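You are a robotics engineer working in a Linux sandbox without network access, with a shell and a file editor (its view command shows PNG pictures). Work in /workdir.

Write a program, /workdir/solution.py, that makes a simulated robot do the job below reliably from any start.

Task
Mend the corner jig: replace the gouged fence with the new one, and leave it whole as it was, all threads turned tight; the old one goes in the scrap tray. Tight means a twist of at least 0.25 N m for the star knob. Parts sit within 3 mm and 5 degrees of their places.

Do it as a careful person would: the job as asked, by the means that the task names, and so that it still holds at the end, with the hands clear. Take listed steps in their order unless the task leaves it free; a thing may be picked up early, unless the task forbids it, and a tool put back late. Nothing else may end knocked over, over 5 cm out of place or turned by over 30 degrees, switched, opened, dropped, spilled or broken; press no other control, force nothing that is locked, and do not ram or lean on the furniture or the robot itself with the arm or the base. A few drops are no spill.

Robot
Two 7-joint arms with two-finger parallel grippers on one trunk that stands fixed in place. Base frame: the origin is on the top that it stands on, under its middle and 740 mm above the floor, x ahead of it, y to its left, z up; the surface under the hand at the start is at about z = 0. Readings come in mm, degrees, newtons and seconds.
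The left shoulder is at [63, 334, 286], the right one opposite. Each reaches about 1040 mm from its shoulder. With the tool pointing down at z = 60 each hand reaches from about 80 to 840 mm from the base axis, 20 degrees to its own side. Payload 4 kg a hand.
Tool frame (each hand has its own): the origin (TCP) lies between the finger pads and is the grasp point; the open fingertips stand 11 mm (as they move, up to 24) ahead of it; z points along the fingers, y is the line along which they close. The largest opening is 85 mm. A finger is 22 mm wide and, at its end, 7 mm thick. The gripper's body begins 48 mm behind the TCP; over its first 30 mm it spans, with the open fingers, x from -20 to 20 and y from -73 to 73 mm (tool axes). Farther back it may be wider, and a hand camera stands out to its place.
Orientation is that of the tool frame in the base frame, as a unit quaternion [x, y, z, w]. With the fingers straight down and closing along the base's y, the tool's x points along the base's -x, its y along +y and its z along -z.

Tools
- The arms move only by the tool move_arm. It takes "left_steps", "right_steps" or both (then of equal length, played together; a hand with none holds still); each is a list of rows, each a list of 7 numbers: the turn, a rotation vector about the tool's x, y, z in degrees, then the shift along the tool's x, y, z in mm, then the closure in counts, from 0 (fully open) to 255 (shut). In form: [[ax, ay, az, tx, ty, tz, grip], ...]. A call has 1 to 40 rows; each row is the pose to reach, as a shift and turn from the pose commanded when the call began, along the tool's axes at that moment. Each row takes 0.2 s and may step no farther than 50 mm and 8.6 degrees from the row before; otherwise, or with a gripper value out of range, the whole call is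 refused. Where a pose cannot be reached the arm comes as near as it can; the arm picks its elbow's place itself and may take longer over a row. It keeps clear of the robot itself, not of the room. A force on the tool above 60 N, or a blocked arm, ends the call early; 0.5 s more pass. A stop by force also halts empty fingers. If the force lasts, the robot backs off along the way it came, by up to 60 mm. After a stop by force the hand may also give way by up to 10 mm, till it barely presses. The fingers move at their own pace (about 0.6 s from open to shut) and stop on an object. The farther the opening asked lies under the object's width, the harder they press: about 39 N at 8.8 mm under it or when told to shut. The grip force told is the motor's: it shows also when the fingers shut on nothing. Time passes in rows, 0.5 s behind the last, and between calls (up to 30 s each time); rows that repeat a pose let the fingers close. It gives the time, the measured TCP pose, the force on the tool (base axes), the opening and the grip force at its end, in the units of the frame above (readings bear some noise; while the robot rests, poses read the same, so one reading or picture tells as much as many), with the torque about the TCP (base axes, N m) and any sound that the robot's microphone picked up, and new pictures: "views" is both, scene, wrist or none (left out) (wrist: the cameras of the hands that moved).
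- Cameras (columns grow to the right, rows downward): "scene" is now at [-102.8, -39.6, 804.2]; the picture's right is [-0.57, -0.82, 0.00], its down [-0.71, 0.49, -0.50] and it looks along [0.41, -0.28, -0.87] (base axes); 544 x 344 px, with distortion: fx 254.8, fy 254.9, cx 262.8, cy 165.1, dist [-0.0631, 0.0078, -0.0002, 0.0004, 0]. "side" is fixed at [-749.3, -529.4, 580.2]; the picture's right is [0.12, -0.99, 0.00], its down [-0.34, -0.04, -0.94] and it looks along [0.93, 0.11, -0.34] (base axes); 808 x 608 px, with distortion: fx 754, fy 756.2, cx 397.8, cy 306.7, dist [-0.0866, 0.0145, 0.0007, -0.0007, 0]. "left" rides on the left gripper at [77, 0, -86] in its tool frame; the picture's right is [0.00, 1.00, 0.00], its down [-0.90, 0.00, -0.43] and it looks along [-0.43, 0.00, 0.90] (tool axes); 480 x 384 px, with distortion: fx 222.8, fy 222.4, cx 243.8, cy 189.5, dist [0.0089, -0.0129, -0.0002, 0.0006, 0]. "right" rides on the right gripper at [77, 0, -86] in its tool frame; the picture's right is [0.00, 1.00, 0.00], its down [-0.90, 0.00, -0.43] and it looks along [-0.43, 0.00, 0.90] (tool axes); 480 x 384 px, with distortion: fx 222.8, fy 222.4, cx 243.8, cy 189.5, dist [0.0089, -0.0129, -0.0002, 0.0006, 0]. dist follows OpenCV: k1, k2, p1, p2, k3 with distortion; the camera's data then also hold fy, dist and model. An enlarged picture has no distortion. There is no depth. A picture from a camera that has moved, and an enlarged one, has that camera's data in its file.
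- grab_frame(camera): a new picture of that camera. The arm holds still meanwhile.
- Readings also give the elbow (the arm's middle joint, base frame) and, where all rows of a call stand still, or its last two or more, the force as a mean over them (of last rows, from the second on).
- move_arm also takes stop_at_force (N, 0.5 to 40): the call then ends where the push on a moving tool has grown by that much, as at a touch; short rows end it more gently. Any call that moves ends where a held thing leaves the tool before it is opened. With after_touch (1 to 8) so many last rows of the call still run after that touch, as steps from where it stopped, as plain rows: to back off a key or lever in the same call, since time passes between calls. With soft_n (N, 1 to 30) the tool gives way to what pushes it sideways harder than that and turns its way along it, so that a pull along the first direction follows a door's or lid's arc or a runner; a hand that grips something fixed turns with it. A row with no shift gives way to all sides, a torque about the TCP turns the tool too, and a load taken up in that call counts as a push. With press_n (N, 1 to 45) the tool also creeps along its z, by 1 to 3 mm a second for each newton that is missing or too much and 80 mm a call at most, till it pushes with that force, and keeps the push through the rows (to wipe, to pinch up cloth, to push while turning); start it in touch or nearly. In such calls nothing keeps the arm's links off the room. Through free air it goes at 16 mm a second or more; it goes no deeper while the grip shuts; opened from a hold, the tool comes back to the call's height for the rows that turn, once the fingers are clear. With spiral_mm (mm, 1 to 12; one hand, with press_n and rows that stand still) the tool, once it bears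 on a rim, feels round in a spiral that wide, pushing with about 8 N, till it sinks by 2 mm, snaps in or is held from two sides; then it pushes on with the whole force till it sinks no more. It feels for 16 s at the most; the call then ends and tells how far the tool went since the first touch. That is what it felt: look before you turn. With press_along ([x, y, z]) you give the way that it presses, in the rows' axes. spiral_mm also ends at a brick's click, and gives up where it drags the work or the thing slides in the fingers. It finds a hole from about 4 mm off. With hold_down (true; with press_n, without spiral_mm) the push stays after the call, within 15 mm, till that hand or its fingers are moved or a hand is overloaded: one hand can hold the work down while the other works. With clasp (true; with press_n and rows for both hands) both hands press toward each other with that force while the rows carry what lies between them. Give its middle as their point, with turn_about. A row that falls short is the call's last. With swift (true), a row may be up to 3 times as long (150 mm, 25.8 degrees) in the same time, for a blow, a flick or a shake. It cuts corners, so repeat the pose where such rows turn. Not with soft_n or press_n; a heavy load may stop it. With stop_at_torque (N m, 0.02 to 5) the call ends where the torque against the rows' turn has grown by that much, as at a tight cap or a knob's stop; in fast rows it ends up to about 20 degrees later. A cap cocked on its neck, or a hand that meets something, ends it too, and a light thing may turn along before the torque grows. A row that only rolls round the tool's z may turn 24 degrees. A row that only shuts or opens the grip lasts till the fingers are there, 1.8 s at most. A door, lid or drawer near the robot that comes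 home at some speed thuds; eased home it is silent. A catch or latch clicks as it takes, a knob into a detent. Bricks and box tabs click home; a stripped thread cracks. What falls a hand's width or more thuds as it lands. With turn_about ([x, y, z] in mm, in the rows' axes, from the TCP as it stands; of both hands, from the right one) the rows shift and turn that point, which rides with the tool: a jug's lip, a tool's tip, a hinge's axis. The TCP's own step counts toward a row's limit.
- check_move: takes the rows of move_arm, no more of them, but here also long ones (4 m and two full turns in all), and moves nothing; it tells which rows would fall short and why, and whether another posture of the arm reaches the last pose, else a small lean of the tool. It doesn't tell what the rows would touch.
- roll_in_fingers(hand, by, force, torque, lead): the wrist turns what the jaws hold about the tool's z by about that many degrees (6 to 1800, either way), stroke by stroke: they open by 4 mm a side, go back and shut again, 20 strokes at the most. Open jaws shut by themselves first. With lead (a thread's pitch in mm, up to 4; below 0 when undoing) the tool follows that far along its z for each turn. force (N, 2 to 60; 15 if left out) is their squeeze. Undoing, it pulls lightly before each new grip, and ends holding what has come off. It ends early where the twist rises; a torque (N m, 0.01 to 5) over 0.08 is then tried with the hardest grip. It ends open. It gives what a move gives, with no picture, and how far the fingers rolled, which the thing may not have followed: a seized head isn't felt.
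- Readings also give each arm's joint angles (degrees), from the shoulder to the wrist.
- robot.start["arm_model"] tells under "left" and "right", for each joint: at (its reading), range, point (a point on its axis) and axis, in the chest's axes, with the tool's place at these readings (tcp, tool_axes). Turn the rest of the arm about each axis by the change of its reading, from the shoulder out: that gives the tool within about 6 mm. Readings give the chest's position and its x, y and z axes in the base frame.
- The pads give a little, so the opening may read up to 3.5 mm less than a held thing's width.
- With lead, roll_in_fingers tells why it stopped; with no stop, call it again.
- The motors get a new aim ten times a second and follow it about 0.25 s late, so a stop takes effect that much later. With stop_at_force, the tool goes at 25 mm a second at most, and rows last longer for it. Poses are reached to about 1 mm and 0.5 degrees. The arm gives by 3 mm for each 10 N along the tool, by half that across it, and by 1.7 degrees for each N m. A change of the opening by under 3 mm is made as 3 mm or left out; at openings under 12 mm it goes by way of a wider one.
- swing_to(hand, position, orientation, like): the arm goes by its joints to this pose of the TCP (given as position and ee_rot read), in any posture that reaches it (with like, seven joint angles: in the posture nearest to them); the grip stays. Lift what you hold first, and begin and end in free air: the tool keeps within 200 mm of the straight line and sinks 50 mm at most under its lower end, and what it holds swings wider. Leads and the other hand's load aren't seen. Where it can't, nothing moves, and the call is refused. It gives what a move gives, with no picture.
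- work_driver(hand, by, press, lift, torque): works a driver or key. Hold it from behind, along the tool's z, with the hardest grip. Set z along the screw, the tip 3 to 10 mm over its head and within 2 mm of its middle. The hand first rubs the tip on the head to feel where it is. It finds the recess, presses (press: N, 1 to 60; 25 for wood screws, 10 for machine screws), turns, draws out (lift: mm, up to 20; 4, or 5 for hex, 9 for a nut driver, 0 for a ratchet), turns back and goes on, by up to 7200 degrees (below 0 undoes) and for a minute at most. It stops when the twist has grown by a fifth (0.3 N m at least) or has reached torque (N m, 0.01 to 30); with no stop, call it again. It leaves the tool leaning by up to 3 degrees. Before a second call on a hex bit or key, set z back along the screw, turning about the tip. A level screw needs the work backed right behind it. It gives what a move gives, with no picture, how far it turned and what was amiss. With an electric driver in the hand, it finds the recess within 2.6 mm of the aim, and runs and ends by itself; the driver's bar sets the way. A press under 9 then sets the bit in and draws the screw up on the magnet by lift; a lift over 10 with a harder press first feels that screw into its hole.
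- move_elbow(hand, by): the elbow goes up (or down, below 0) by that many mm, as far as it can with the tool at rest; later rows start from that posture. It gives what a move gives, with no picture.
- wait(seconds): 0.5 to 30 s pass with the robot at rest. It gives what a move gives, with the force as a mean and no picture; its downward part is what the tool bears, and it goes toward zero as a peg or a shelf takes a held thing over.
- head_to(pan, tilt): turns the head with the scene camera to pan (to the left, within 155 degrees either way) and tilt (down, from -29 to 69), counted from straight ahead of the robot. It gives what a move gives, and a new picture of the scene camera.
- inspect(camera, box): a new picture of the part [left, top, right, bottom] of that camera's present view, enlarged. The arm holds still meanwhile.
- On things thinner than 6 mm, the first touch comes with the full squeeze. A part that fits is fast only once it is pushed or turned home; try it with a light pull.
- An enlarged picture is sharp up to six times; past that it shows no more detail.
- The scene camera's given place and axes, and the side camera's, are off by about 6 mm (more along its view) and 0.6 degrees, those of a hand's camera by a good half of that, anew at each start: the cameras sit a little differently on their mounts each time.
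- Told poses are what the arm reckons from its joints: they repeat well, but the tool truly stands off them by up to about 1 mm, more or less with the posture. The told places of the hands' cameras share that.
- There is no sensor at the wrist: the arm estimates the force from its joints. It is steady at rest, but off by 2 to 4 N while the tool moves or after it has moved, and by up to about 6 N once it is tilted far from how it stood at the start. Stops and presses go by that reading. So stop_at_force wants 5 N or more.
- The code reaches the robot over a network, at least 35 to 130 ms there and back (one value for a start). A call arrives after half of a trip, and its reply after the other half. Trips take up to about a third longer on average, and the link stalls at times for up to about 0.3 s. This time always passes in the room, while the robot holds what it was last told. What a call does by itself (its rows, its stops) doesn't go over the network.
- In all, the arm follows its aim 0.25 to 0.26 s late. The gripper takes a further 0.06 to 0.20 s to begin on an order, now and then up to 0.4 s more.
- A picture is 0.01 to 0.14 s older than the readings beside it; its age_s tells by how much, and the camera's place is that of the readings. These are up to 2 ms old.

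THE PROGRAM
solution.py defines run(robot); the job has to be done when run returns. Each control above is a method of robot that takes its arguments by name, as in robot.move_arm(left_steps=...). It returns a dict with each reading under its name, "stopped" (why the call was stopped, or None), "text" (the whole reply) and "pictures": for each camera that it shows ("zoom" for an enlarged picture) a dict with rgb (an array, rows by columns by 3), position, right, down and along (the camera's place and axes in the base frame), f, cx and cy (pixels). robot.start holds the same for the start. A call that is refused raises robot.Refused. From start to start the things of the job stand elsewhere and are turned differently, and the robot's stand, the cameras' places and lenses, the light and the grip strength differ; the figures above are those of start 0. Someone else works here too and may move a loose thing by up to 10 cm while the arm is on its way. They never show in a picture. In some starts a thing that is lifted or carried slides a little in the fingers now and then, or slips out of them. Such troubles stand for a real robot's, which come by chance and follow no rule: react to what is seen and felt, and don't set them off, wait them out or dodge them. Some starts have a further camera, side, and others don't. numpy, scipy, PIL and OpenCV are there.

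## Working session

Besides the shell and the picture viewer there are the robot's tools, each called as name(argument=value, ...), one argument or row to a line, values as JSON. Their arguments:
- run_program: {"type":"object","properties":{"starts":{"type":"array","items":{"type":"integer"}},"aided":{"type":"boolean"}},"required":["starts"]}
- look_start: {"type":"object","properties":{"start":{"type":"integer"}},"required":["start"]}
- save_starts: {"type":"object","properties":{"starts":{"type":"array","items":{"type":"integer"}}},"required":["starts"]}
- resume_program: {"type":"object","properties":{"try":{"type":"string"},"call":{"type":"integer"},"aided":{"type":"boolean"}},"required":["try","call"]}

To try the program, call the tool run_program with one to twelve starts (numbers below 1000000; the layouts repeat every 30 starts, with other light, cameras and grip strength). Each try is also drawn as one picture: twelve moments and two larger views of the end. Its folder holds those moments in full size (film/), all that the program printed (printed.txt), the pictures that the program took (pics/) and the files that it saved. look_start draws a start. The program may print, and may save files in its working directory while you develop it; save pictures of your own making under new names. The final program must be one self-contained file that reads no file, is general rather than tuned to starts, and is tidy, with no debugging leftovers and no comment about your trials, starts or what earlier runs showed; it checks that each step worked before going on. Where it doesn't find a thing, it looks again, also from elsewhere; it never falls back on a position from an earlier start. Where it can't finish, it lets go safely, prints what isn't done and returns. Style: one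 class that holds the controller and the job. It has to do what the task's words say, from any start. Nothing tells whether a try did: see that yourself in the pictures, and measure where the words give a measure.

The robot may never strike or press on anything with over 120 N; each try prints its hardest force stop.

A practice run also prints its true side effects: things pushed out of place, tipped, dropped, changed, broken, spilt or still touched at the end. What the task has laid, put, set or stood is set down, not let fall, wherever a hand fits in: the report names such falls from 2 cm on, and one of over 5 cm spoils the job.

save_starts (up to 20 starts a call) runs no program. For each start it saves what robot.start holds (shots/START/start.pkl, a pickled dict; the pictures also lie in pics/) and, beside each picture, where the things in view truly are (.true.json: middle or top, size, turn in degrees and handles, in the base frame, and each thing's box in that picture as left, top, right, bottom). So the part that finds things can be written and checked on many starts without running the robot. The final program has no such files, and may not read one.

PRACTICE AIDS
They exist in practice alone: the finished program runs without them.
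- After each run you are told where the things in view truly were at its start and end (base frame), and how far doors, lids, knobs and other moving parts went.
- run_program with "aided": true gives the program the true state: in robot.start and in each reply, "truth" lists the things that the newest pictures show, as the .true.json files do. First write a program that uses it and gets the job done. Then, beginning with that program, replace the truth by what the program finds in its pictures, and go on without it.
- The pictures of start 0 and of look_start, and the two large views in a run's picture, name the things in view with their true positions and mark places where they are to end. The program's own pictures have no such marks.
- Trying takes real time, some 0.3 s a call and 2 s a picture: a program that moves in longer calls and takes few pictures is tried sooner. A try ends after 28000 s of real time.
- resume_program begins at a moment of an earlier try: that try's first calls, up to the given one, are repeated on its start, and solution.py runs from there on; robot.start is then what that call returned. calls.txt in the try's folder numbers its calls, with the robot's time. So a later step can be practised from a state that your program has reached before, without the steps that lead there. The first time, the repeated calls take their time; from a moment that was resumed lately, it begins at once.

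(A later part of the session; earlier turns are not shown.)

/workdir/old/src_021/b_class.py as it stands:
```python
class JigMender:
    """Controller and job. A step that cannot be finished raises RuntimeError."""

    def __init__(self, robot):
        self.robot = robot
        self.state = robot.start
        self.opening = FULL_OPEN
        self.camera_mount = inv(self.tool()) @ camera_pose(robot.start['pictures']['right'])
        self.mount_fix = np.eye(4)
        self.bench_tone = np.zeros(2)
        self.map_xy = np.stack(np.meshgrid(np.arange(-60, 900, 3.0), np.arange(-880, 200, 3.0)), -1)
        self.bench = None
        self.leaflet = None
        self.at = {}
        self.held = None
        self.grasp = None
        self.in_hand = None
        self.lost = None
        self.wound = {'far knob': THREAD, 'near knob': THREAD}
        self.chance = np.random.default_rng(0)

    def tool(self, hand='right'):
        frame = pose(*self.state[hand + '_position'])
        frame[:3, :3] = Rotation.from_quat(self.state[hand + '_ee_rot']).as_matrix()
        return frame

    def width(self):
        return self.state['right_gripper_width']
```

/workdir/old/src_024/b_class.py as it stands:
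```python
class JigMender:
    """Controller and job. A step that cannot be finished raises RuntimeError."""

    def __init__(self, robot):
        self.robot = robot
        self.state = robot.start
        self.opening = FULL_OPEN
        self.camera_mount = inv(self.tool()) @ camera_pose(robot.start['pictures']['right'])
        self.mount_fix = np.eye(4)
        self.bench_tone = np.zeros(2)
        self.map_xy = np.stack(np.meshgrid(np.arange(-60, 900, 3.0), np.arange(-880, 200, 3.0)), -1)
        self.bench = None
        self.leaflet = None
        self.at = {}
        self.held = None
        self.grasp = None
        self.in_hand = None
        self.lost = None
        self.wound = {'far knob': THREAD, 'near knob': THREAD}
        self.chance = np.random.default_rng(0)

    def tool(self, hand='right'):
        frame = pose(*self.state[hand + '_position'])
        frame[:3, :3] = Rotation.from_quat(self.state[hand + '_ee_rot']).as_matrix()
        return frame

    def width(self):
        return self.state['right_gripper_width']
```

```bash
cd /workdir && ls && wc -l src/* && cat src/a_head.py src/b_class.py
```

```text
__pycache__
base.py
build.sh
e1.py
e10.py
e11.py
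e2.py
e3.py
e4.py
ed.py
exp.sh
geo.py
lay.py
lg.sh
lint.py
lst.py
mont.py
off.py
old
pics
runs
shots
solution.py
src
start0
summ.py
t1.py
t10.py
t11.py
t12.py
t2.py
t20.py
t21.py
t3.py
t30.py
t31.py
t32.py
t33.py
t34.py
t35.py
t36.py
t37.py
t38.py
t39.py
t4.py
t40.py
t41.py
t42.py
t43.py
t44.py
t45.py
t46.py
t47.py
t5.py
t6.py
t7.py
t8.py
t9.py
v
  188 src/a_head.py
   29 src/b_class.py
  271 src/c_vision.py
  187 src/d_motion.py
  141 src/e_track.py
  171 src/f_pick.py
  248 src/g_job.py
   68 src/z_dev.py
 1303 total
"""Replace the gouged fence of the corner jig, using the right arm and its wrist camera.

Lengths are in mm and angles in degrees; poses are 4x4 matrices in the base frame. The fence
and the clamp bar are described in the plate's axes, with z = 0 at their own underside.
"""
from contextlib import suppress

import cv2
import numpy as np
from numpy.linalg import inv, norm
from scipy import ndimage
from scipy.optimize import least_squares
from scipy.spatial import ConvexHull
from scipy.spatial.transform import Rotation

# The jig, in the axes of its plate.
STUDS = [(45, 58), (-88, -30)]
STUD_TOP = 52
PLATE_TOP = 17
STAR_UNDERSIDE = 17
GRID = np.array([(u, v, PLATE_TOP) for u in range(-40, 86, 25) for v in range(-65, 11, 25)], float)
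LOBES = np.radians(np.arange(0, 360, 7.5))

# Shapes: boxes fill a thing's footprint, and outline and holes make the rim of its top face.
# Seeing: tint is its colour, turns are tried for a start, sure is the share of the rim that has to be found.
# Handling: width lies between the pads, grip is the usual place of the TCP, seat its height in the jig.
PLATE = dict(height=PLATE_TOP, boxes=[(-120, -85, 120, 85)])
TRAY = dict(height=35, boxes=[(-122.5, -100, 122.5, 100)], holes=[], tint='yellow', turns=[0], sure=0.5,
            outline=[(-121, -98.5), (121, -98.5), (121, 98.5), (-121, 98.5)])
FENCE = dict(height=18, boxes=[(-100, 30, 85, 70), (-100, -65, -60, 70)], holes=STUDS, tint='wood',
             outline=[(-100, 70), (-100, -65), (-60, -65), (-60, 30), (85, 30), (85, 70)],
             turns=[0], sure=0.5, width=40, grip=(-35, 50, 28), seat=17)
BAR = dict(height=10, boxes=[(-100, 46, 62, 70), (-100, -47, -76, 70)], holes=STUDS, tint='red',
           outline=[(-100, 70), (-100, -47), (-76, -47), (-76, 46), (62, 46), (62, 70)],
           turns=[0], sure=0.5, width=24, grip=(-40, 58, 26.5), seat=35)
KNOB = dict(height=28, boxes=[(-19, -18, 19, 18)], holes=[], tint='black',
            outline=(17.8 + 2.2 * np.cos(6 * LOBES))[:, None] * np.c_[np.cos(LOBES), np.sin(LOBES)],
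            turns=[0, 15, 30, 45], sure=0.66, width=35, grip=(0, 0, 37), seat=45)
PARTS = {'plate': PLATE, 'tray': TRAY, 'old fence': FENCE, 'new fence': FENCE, 'clamp bar': BAR,
         'far knob': KNOB, 'near knob': KNOB}
LEAFLET = np.array([(u, v, z) for u in (-210, 210) for v, z in ((-96, 0), (50, 265), (96, 0))], float)

CARRY_HEIGHT = 44           # of a load's underside
OVER_STUDS = STUD_TOP + 23
SAG = 12                    # allowed for a load that slides down in the fingers
FINGER_ROOM = 15            # opening beyond a thing's width
STROKE = 120                # turn of a knob with one grip
THREAD = 1940               # turn of a knob from the stud's tip down to the bar
TIGHT = 0.55                # N m
KNOB_PARKING = [(100, -60), (100, 5), (30, -68), (55, -15)]
LOOKOUTS = [(250, -150), (550, -600), (200, 50), (250, -550)]  # spread over the bench within reach

# How far a fit may shift and turn a thing, along and about three axes.
LEVEL = np.array([20, 20, 0.01, 0.005, 0.005, 10])
LOOSE = np.array([20, 20, 20, 10, 10, 10])
BETWEEN_PADS = np.array([8, 0.5, 8, 0.3, 8, 0.3])

# The right arm.
SHOULDER = np.array([60.0, -330.0, 286.0])
UPPER_ARM, FOREARM, WRIST_BEHIND = 421, 314, 309.5
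FULL_OPEN = 85.3


def pose(x=0.0, y=0.0, z=0.0, yaw=0.0):
    c, s = np.cos(np.radians(yaw)), np.sin(np.radians(yaw))
    return np.array([[c, -s, 0, x], [s, c, 0, y], [0, 0, 1, z], [0, 0, 0, 1]], float)


def motion(shift=(0, 0, 0), turn=(0, 0, 0)):
    frame = pose(*shift)
    frame[:3, :3] = Rotation.from_rotvec(turn, degrees=True).as_matrix()
    return frame


def camera_pose(picture):
    frame = pose(*picture['position'])
    axes = np.column_stack([picture[key] for key in ('right', 'down', 'along')])
    frame[:3, :3] = Rotation.from_matrix(axes).as_matrix()
    return frame


def hand_pose(x, y, z, heading, lean=0.0):
    """Fingers down, the camera looking toward the heading; the fingers lean that way too."""
    return pose(x, y, z, heading) @ motion(turn=(0, 180 - lean, 0))


def raised(frame, by):
    return pose(z=by) @ frame


def apply(frame, points):
    return np.asarray(points, float) @ frame[:3, :3].T + frame[:3, 3]


def turn_of(frame):
    return Rotation.from_matrix(frame[:3, :3]).as_rotvec(degrees=True)


def yaw_of(frame):
    return np.degrees(np.arctan2(-frame[0, 1], frame[1, 1]))


def levelled(frame, z):
    return pose(frame[0, 3], frame[1, 3], z, yaw_of(frame))


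def wrap(angle, period=360):
    return (angle + period / 2) % period - period / 2


def ramp(values, low, high):
    return np.clip((values - low) / (high - low), 0, 1)


def lattice(low, high, spacing=1e9):
    """Points that fill a box; its corners only, unless a spacing is given."""
    axes = [np.linspace(a, b, int(np.ceil(abs(b - a) / spacing)) + 1) for a, b in zip(low, high)]
    return np.stack(np.meshgrid(*axes), -1).reshape(-1, 3)


def blocks(part, spacing=1e9):
    return [lattice((u0, v0, 0), (u1, v1, part['height']), spacing) for u0, v0, u1, v1 in part['boxes']]


def solid(points):
    """The bounding planes of the points' convex hull."""
    return np.unique(ConvexHull(points).equations.round(5), axis=0)


def hand_blocks(opening, spacing=1e9):
    """Fingers, links, palm, camera and wrist as point sets in the tool frame."""
    tip = np.interp(opening, [22, 35, 55, 70, 85], [24.5, 23.7, 20.5, 16.5, 11])
    half = opening / 2
    finger = [lattice((-11, half, tip - 20), (11, half + 8, tip), spacing / 2),
              lattice((-11, half, tip - 42), (11, half + 14, tip - 20), spacing / 2),
              lattice((-14, half - 2, tip - 62), (14, half + 24, tip - 42), spacing),
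              lattice((-20, half * 0.55 + 4, -85), (20, max(half + 32, 62), tip - 60), spacing)]
    return finger + [points * (1, -1, 1) for points in finger] + [
        lattice((-38, -40, -140), (38, 40, -61), spacing * 1.5),
        lattice((55, -20, -125), (100, 20, -75), spacing),
        lattice((-45, -45, -170), (75, 45, -140), spacing * 1.5),
        lattice((-45, -45, -350), (45, 45, -170), spacing * 2.5)]


def robot_solids():
    """The right arm's pedestal, and the head's mast with its foot."""
    circle = np.c_[np.cos(LOBES), np.sin(LOBES), 0 * LOBES][::4]
    return [solid(np.r_[50 * circle + (60, -330, 0), 50 * circle + (60, -330, 350)]),
            solid(lattice((-110, -35, 0), (75, 35, 100))),
            solid(np.r_[35 * circle + (0, 0, 100), 35 * circle + (-160, 0, 800)])]


def wrist_of(tool):
    """From the shoulder to the wrist."""
    return apply(tool, (0, 0, -WRIST_BEHIND)) - SHOULDER


def stoop_of(tool):
    """How far the upper arm leans forward; leaning back, the shoulder may wind round to its stop."""
    wrist = wrist_of(tool)
    spread = (UPPER_ARM ** 2 + wrist @ wrist - FOREARM ** 2) / (2 * UPPER_ARM * norm(wrist))
    return np.degrees(np.arccos(wrist[2] / norm(wrist)) - np.arccos(min(spread, 1)))


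def twist_of(tool):
    """About how far the wrist is rolled from the middle of its range."""
    x, y, _ = wrist_of(tool)
    return wrap(yaw_of(tool) - np.degrees(np.arctan2(y, x)) - 180)


def rim_points(part):
    """Points along the top face's edges and holes, with the level normals that leave the face."""
    corners = np.asarray(part['outline'], float)
    points, normals = [], []
    for a, b in zip(corners, np.roll(corners, -1, 0)):
        length = norm(b - a)
        way = (b - a) / length
        for s in np.arange(6, length - 5, 2.5) if length > 12 else [length / 2]:
            points.append(a + s * way)
            normals.append((way[1], -way[0]))
    for centre in part['holes']:
        for way in np.c_[np.cos(LOBES), np.sin(LOBES)][::2]:
            points.append(centre + 4.1 * way)
            normals.append(-way)
    count = len(points)
    return np.c_[points, np.full(count, part['height'])], np.c_[normals, np.zeros(count)]


class JigMender:
    """Controller and job. A step raises InterruptedError to be taken up again, RuntimeError to give up."""

    def __init__(self, robot):
        self.robot = robot
        self.state = robot.start
        self.opening = FULL_OPEN
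        self.camera_mount = inv(self.tool()) @ camera_pose(robot.start['pictures']['right'])
        self.mount_fix = np.eye(4)
        self.bench_tone = np.zeros(2)
        self.map_xy = np.stack(np.meshgrid(np.arange(-60, 900, 3.0), np.arange(-880, 200, 3.0)), -1)
        self.bench = None
        self.leaflet = None
        self.at = {}            # the poses of things, by name
        self.held = None        # the name of what the fingers hold
        self.grasp = None       # its pose in the tool frame as it was taken
        self.in_hand = None     # the same as last seen
        self.lost = None        # the name of a thing that has to be looked for
        self.wound = {'far knob': THREAD, 'near knob': THREAD}
        self.chance = np.random.default_rng(0)

    def tool(self, hand='right'):
        frame = pose(*self.state[hand + '_position'])
        frame[:3, :3] = Rotation.from_quat(self.state[hand + '_ee_rot']).as_matrix()
        return frame

    def width(self):
        return self.state['right_gripper_width']
```

```bash
cd /workdir && cat src/f_pick.py src/g_job.py
```

```text
    # ---------------------------------------------------------------- picking and placing

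    @staticmethod
    def grips(part):
        """Tool poses in the part's axes, from the usual one to the most awkward."""
        u, v, z = part['grip']
        (_, inner_v, end_u, _), (outer_u, end_v, inner_u, _) = part['boxes']
        places = [(abs(a - u), a, v, 0) for a in np.arange(u, end_u - 20, 15)]
        places += [(10 + inner_v - b, (outer_u + inner_u) / 2, b, 90) for b in np.arange(inner_v - 22, end_v + 15, -15)]
        grips = [(0, hand_pose(u, v, z, 180))]
        for cost, a, b, axis in places:
            for lean in (0, 12, -12, 24, -24, 30, -30, 36, -36, 45, -45):
                for heading in (axis, axis + 180):
                    tips = pose(a, b, z - 24 + 11 * abs(np.sin(np.radians(lean))))
                    grips.append((20 + cost + 1.5 * abs(lean), tips @ hand_pose(0, 0, 0, heading, lean) @ pose(z=-24)))
        return [grip for _, grip in sorted(grips, key=lambda grip: grip[0])]

    def can_grip(self, tool, part, solids, margin=3):
        hand = np.concatenate(hand_blocks(part['width'] + FINGER_ROOM, 18))
        return all(self.in_reach(raised(tool, lift), 236 if part is KNOB else 252)
                   and self.clearance(apply(raised(tool, lift), hand), solids) > margin + lift / 10
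                   for lift in (0, 60))

    def knob_grips(self, frame, twist):
        """Tool poses on an upright knob's flats, in its axes; first those that roll the wrist about so far."""
        grips = [hand_pose(*KNOB['grip'], heading) for heading in range(0, 360, 60)]
        return sorted(grips, key=lambda grip: abs(twist_of(frame @ grip) - twist))

    def choose_grip(self, name, twist):
        part, solids = PARTS[name], self.obstacles(leave_out=[name])
        grips = self.knob_grips(self.at[name], twist) if part is KNOB else self.grips(part)
        for margin in (3, 0, -3):
            for grip in grips:
                if self.can_grip(self.at[name] @ grip, part, solids, margin):
                    return grip
        raise RuntimeError(f'the fingers cannot get at the {name}')

    def reach_for(self, name, twist=0):
        """Look at a thing from close by and put the open fingers round it. Gives the grip."""
        part = PARTS[name]
        self.set_opening(FULL_OPEN)
        above = raised(self.at[name] @ self.choose_grip(name, twist), 60)
        if part is KNOB:
            view = self.look_at(self.at[name][:3, 3], above[2, 3], yaw_of(above))
        else:
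            self.travel(above)
            view = self.capture()
        if len(self.stud_gaps(part, self.at[name])):
            self.track_plate(view)
        if not self.confirm(name, [view]):
            self.lose(name, 'was not where it had been')
        grip = self.choose_grip(name, twist)
        goal, seen = self.at[name] @ grip, self.at[name]
        self.opening = part['width'] + FINGER_ROOM
        self.travel(raised(goal, 30))
        self.set_opening(self.opening)
        if not self.confirm(name, [self.capture()]) or norm(self.at[name][:2, 3] - seen[:2, 3]) > 4:
            self.lose(name, 'has been moved')
        self.at[name] = seen
        if self.straight(goal, stop_at_force=10):
            self.lose(name, 'could not be reached, the fingers met something')
        self.settle(goal, [(0, 0, 20)], 0.35 if part is KNOB else 0.6)
        return grip

    def close_on(self, name):
        self.set_opening(0)
        if not -4 < self.width() - PARTS[name]['width'] < 7:
            self.set_opening(PARTS[name]['width'] + FINGER_ROOM)
            self.lose(name, 'was missed by the fingers')

    def hold(self, name, grip):
        self.held = name
        self.grasp = self.in_hand = inv(grip)

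    def pick(self, name):
        """Take a thing and lift it free. From the studs it is drawn off level, however it hung on them."""
        if self.held == name:
            return
        grip = self.reach_for(name)
        self.close_on(name)
        self.hold(name, grip)
        part, start = PARTS[name], self.tool()
        underside = apply(self.at[name], np.concatenate(blocks(part)) * (1, 1, 0))[:, 2]
        lifts = [raised(start, max(CARRY_HEIGHT - underside.min(), 15))]
        gaps = self.stud_gaps(part, levelled(self.at[name], 0))
        if len(gaps):
            lifts = [pose(*gaps.mean(0)) @ levelled(self.at[name], z) @ grip
                     for z in (underside.max() + 3, max(underside.max() + 10, OVER_STUDS))]
        for lift in lifts:
            if self.straight(lift, stop_at_force=14):
                self.straight(start, stop_at_force=14)
                self.let_go()
                self.set_opening(part['width'] + FINGER_ROOM)
                self.lose(name, 'caught on something')

    def check_grip(self, view):
        """Measure how the held part sits in the fingers: it can slide and swivel between the pads."""
        tool, part = self.tool_in(view), PARTS[self.held]
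        frame, share = self.fit_outline([view], part, tool @ self.grasp, BETWEEN_PADS, 15, self.grasp[:3, :3].T)
        self.note('grip', self.held, frame, share, [view])
        if share > 0.5:
            self.in_hand = inv(tool) @ frame
        return share > 0.5

    def release(self, z):
        name = self.let_go()
        self.at[name] = levelled(self.at[name], z)
        self.set_opening(max(self.width(), PARTS[name]['width']) + 14)
        self.rise(max(35, 72 - self.tool()[2, 3]))

    def carry_to(self, place):
        """Bring what is held over a place, no higher than need be, and look at it there."""
        self.travel(raised(place @ inv(self.in_hand), CARRY_HEIGHT - place[2, 3]))
        view = self.capture()
        self.check_grip(view)
        return view

    def lower_onto(self, place):
        """Lower what is held until it bears on what is there, and let go."""
        goal = place @ inv(self.in_hand)
        self.straight(raised(goal, self.tool()[2, 3] - goal[2, 3]))
        touched = self.straight(raised(goal, -6), stop_at_force=7)
        if not touched or self.tool()[2, 3] > goal[2, 3] + 11:
            self.rise(CARRY_HEIGHT - (self.tool() @ self.in_hand)[2, 3])
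            self.bench &= self.outside(PARTS[self.held]['boxes'], place, self.map_xy) > -6
            raise InterruptedError(f'the {self.held} did not come to rest where it should')
        self.release(place[2, 3])

    def set_down(self, place):
        self.carry_to(place)
        self.lower_onto(place)

    def free_place(self, name):
        """The nearest bare place on the bench where the held part can lie and be taken by its usual grip."""
        part, solids = PARTS[name], self.obstacles()
        body = np.concatenate(blocks(part, 12))
        room = ndimage.distance_transform_edt(self.bench) * 3
        beside_fence = self.outside(FENCE['boxes'], self.at['new fence'], self.map_xy) < 45
        if name != 'new fence':
            room[beside_fence] = np.minimum(room[beside_fence], 4.5)
        start = self.tool() @ self.in_hand
        places = []
        for yaw in range(0, 360, 10):
            footprint = (self.stencil(part['boxes'], yaw) < 0).astype(np.uint8)
            margin = cv2.erode(room, footprint, borderValue=0)[::2, ::2]
            xy = self.map_xy[::2, ::2][margin > 4]
            costs = (norm(xy - start[:2, 3], axis=1) + abs(wrap(yaw - yaw_of(start))) * 0.6
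                     + 12 * np.maximum(20 - margin[margin > 4], 0))
            places += [(cost, x, y, yaw) for cost, (x, y) in zip(costs, xy)]
        for _, x, y, yaw in sorted(places):
            place = pose(x, y, 0, yaw)
            tools = [place @ inv(self.in_hand), place @ hand_pose(*part['grip'], 180)]
            if (all(self.in_reach(tool, 262, 140) and self.can_grip(tool, part, solids, 6) for tool in tools)
                    and self.clearance(apply(place, body), solids) > 10):
                return place
        raise RuntimeError(f'there is no room on the bench for the {name}')

    def parking_place(self):
        """A free spot on the plate for the held knob."""
        solids = self.obstacles(leave_out=['plate'])
        for u, v in KNOB_PARKING:
            place = self.at['plate'] @ pose(u, v, PLATE_TOP)
            for grip in self.knob_grips(place, twist_of(self.tool())):
                if self.clearance(place[None, :3, 3], solids) > 24 and self.can_grip(place @ grip, KNOB, solids):
                    return place @ grip @ self.in_hand
        raise RuntimeError(f'there is no room for the {self.held}')

    def put_aside(self, name):
        self.pick(name)
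        self.set_down(self.parking_place() if PARTS[name] is KNOB else self.free_place(name))

    # ---------------------------------------------------------------- the steps of the job

    def comes_free(self, pull):
        """Try the gripped knob with a light pull; if it holds on its thread, ease off again."""
        rest = self.tool()[2, 3]
        self.send([pose(z=-pull)] * 3)
        if self.tool()[2, 3] - rest > 1.9:
            return True
        self.send([pose(z=3)])
        return False

    def turn_back(self, twist, z):
        """Open, and roll the hand to the knob's flats that lie nearest this twist, at the knob's present height."""
        self.set_opening(KNOB['width'] + FINGER_ROOM)
        lift = z - self.tool()[2, 3]
        self.turn_hand(60 * round((twist - twist_of(self.tool())) / 60), lift if abs(lift) > 1.2 else 0)

    def unscrew(self, name):
        """Undo a knob stroke by stroke, and lift it off its stud."""
        grip = self.reach_for(name, twist=0)
        bottom = self.tool()[2, 3]
        for turned in range(STROKE, 2 * THREAD, STROKE):
            self.close_on(name)
            self.turn_hand(STROKE)
            if self.comes_free(3.3):
                self.hold(name, grip)
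                self.wound[name] = 0
                if not self.rise(OVER_STUDS - STUD_TOP, stop_at_force=8):
                    return
                self.let_go()
                self.wound[name] = STROKE
            self.turn_back(0, bottom + min(turned, THREAD) / 360)
        raise RuntimeError(f'the {name} does not come off')

    def remove_knob(self, name):
        if self.wound[name]:
            self.unscrew(name)
        self.put_aside(name)

    def in_tray(self, name):
        corners = apply(self.at[name], np.concatenate(blocks(PARTS[name])))
        return self.outside(TRAY['boxes'], self.at['tray'], corners[:, :2]).max() < 0 and corners[:, 2].max() < 30

    def scrap(self, name):
        """Lay a fence in the tray, and see that it lies there."""
        def place():
            places = [self.at['tray'] @ pose(yaw=turn) @ pose(7.5, -10, 4) for turn in (0, 180)]
            return min(places, key=lambda place: abs(twist_of(place @ inv(self.in_hand))))

        if self.held:
            self.find_again('tray')
        if self.held or not self.in_tray(name):
            self.pick(name)
            view = self.carry_to(place())
            if not self.confirm('tray', [self.covered(view, self.tool(), self.load_blocks())], LEVEL / 10):
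                raise InterruptedError('the tray was not where it had been')
            self.lower_onto(place())
        view = self.look_at(self.at['tray'][:3, 3], 160, yaw_of(self.tool()), aside=40)
        if not self.confirm('tray', [view]):
            self.lose('tray', 'was not where it had been')
        if not self.confirm(name, [view]) or not self.in_tray(name):
            self.lose(name, 'does not lie in the tray')

    def press_down(self, force, lowest):
        """Let what is held sink, with no move sideways, until it is that low or sinks no more."""
        for _ in range(8):
            before = self.tool()[2, 3]
            down = self.tool()[:3, :3].T @ (0, 0, -1)
            self.send([np.eye(4)] * 15, press_n=force, press_along=down.round(4).tolist())
            if before - self.tool()[2, 3] < 0.8 or (self.tool() @ self.in_hand)[2, 3] < lowest:
                break
        return (self.tool() @ self.in_hand)[2, 3]

    def held_as_usual(self):
        slip = self.in_hand @ hand_pose(*PARTS[self.held]['grip'], 180)
        return norm(turn_of(slip)) < 8 and norm(slip[:3, 3]) < 10

    def line_up(self, name):
        """Bring the held part's holes just over the studs, judged in pictures that show it and the plate."""
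        hover = STUD_TOP + 4 - PARTS[name]['seat']
        self.travel(levelled(self.seat(name), OVER_STUDS) @ inv(self.in_hand))
        for count in range(6):
            view = self.capture()
            if not self.check_grip(view) or not self.held_as_usual():
                self.put_aside(name)
                self.lose(name, 'had shifted in the fingers')
            if not self.track_plate(view):
                self.put_aside(name)
                self.find_plate()
                raise InterruptedError('the plate was not where it had been')
            error = view['eye'] @ inv(view['told'] @ self.mount_fix)
            goal = inv(error) @ raised(self.seat(name), hover) @ inv(self.in_hand)
            holes = apply(self.in_hand, [(u, v, 0) for u, v in STUDS])
            miss = apply(view['told'] @ inv(self.camera_mount), holes) - apply(goal, holes)
            self.note('miss', name, miss, view)
            if norm(miss[:, :2], axis=1).max() < 0.6 + 0.1 * count and abs(miss[:, 2]).max() < 2.5:
                break
            self.straight(goal, stop_at_force=10)
            self.settle(goal, holes, 0.4)

    def mount(self, name):
        """Put the fence or the bar over the studs."""
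        if self.held != name and self.lies_in_place(name):
            return
        self.pick(name)
        if not self.held_as_usual():
            self.put_aside(name)
            raise InterruptedError(f'the {name} had to be laid down for a better grip')
        self.line_up(name)
        above, seat = self.tool(), PARTS[name]['seat']
        if self.press_down(8, seat + 0.3) > seat + 8:
            if not self.straight(raised(above, OVER_STUDS - STUD_TOP), stop_at_force=14):
                raise InterruptedError(f'the {name} did not go over the studs')
        self.release(seat)
        self.at[name] = self.seat(name)
        view = self.capture()
        self.track_plate(view)
        if not self.confirm(name, [view], LOOSE) or not self.lies_in_place(name):
            self.lose(name, 'does not lie in its place')
        self.at[name] = self.seat(name)

    def lies_in_place(self, name):
        corners = np.concatenate(blocks(PARTS[name]))
        return norm(apply(self.at[name], corners) - apply(self.seat(name), corners), axis=1).max() < 4

    def start_thread(self, name):
        """Set a knob on its stud, give it a first turn under a light push, and try it with a pull."""
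        if not self.held:
            self.find_plate()
        self.pick(name)
        stud = levelled(self.seat(name), STUD_TOP + 8)
        solids = self.obstacles()
        tools = sorted((stud @ hand_pose(*KNOB['grip'], heading) for heading in range(0, 360, 10)),
                       key=lambda tool: abs(twist_of(tool) - 135))
        start = next((tool for tool in tools if self.can_grip(tool, KNOB, solids)), tools[0])
        self.travel(raised(start, OVER_STUDS - stud[2, 3]))
        if self.straight(start, stop_at_force=7):
            start[2, 3] = self.tool()[2, 3] + 4
        self.settle(start, [(0, 0, 37)], 0.3)
        self.press_down(6, 0)
        self.turn_hand(-180, press_n=6)
        if self.comes_free(5.2):
            self.rise(OVER_STUDS - STUD_TOP)
            self.put_aside(name)
            raise InterruptedError(f'the {name} did not take to its thread')
        self.let_go()
        self.wound[name] = 180
        self.at[name] = self.seat(name)

    def knob_height(self, name):
        """The height at which to grip a knob, going by how far it is wound on; the pitch is 1 mm."""
        return KNOB['seat'] + KNOB['grip'][2] + (THREAD - self.wound[name]) / 360

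    def turn_tight(self, name):
        """Take a fresh grip, free of twist, and turn on slowly. Tells whether the knob bore the full twist."""
        self.set_opening(KNOB['width'] + FINGER_ROOM)
        self.close_on(name)
        return 'torque' in (self.send([pose(yaw=by) for by in range(2, 31, 2)], stop_at_torque=TIGHT) or '')

    def tighten(self, name):
        """Run a knob down its thread stroke by stroke, then turn it tight."""
        if self.wound[name]:
            self.at[name][2, 3] = self.knob_height(name) - KNOB['grip'][2]
            self.reach_for(name, twist=115)
        else:
            self.start_thread(name)
        tight = False
        while not tight and self.wound[name] < THREAD + 720:
            self.turn_back(115, self.knob_height(name))
            self.close_on(name)
            heading = yaw_of(self.tool())
            if self.turn_hand(-STROKE, stop_at_torque=0.4):
                tight = self.turn_tight(name)
            self.wound[name] += max(wrap(heading - yaw_of(self.tool())), 30)
        self.set_opening(KNOB['width'] + FINGER_ROOM)
        self.rise(30)
        self.note('turned', name, self.wound[name])
        if not tight or self.wound[name] < THREAD - 400:
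            self.unscrew(name)
            raise InterruptedError(f'the {name} did not run down its thread and get tight')

    def inspect(self):
        """Look the finished jig over: the bar lies level on the fence, and both knobs are down on it."""
        self.set_opening(FULL_OPEN)
        plate = self.at['plate']
        views = [self.look_at(apply(plate, (u, 20, 0)), 190, yaw_of(plate) + heading, aside=70)
                 for u, heading in ((-30, 200), (0, 110))]
        for view in views:
            self.track_plate(view)
        for name in ('far knob', 'near knob', 'clamp bar'):
            self.at[name] = self.seat(name)
            if not self.confirm(name, views, LOOSE) or norm(self.at[name][:3, 3] - self.seat(name)[:3, 3]) > 3.5:
                raise RuntimeError(f'the {name} is not seen in its place')
            views = [self.covered(view, self.seat(name), blocks(PARTS[name])) for view in views]

    def persist(self, step, *names):
        """Do a step; where something got in its way, take it up again from how things are now."""
        for _ in range(12):
            try:
                if self.lost:
                    self.find_again(self.lost)
                return step(*names)
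            except InterruptedError as trouble:
                print(f'{trouble}; trying again')
        raise RuntimeError('too many tries went wrong')

    def withdraw(self):
        """Set down whatever is still held, and take the hand up and out of the way."""
        with suppress(InterruptedError, RuntimeError, self.robot.Refused):
            if self.held:
                self.put_aside(self.held)
        with suppress(InterruptedError, self.robot.Refused):
            if self.held:
                self.rise(-self.tool()[2, 3], stop_at_force=7)
        self.held = None
        self.set_opening(min(self.width() + 14, FULL_OPEN))
        self.rise(max(0, 200 - self.tool()[2, 3]), stop_at_force=20)

    def plan(self):
        return [('clear the way', self.stow_left_arm),
                ('find the things', self.survey),
                ('measure the jig', self.calibrate),
                ('take off the far knob', self.remove_knob, 'far knob'),
                ('take off the near knob', self.remove_knob, 'near knob'),
                ('take off the clamp bar', self.put_aside, 'clamp bar'),
                ('scrap the gouged fence', self.scrap, 'old fence'),
                ('fit the new fence', self.mount, 'new fence'),
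                ('put back the clamp bar', self.mount, 'clamp bar'),
                ('tighten the near knob', self.tighten, 'near knob'),
                ('tighten the far knob', self.tighten, 'far knob'),
                ('check the work', self.inspect)]

    def run(self):
        steps = self.plan()
        try:
            while steps:
                self.note('step', steps[0][0])
                self.persist(*steps[0][1:])
                steps.pop(0)
            print('The jig is mended and the gouged fence is in the scrap tray.')
        except (RuntimeError, self.robot.Refused) as trouble:
            print(f'Stopped: {trouble}. Not done: {", ".join(step[0] for step in steps)}.')
        finally:
            self.withdraw()


def run(robot):
    JigMender(robot).run()
```

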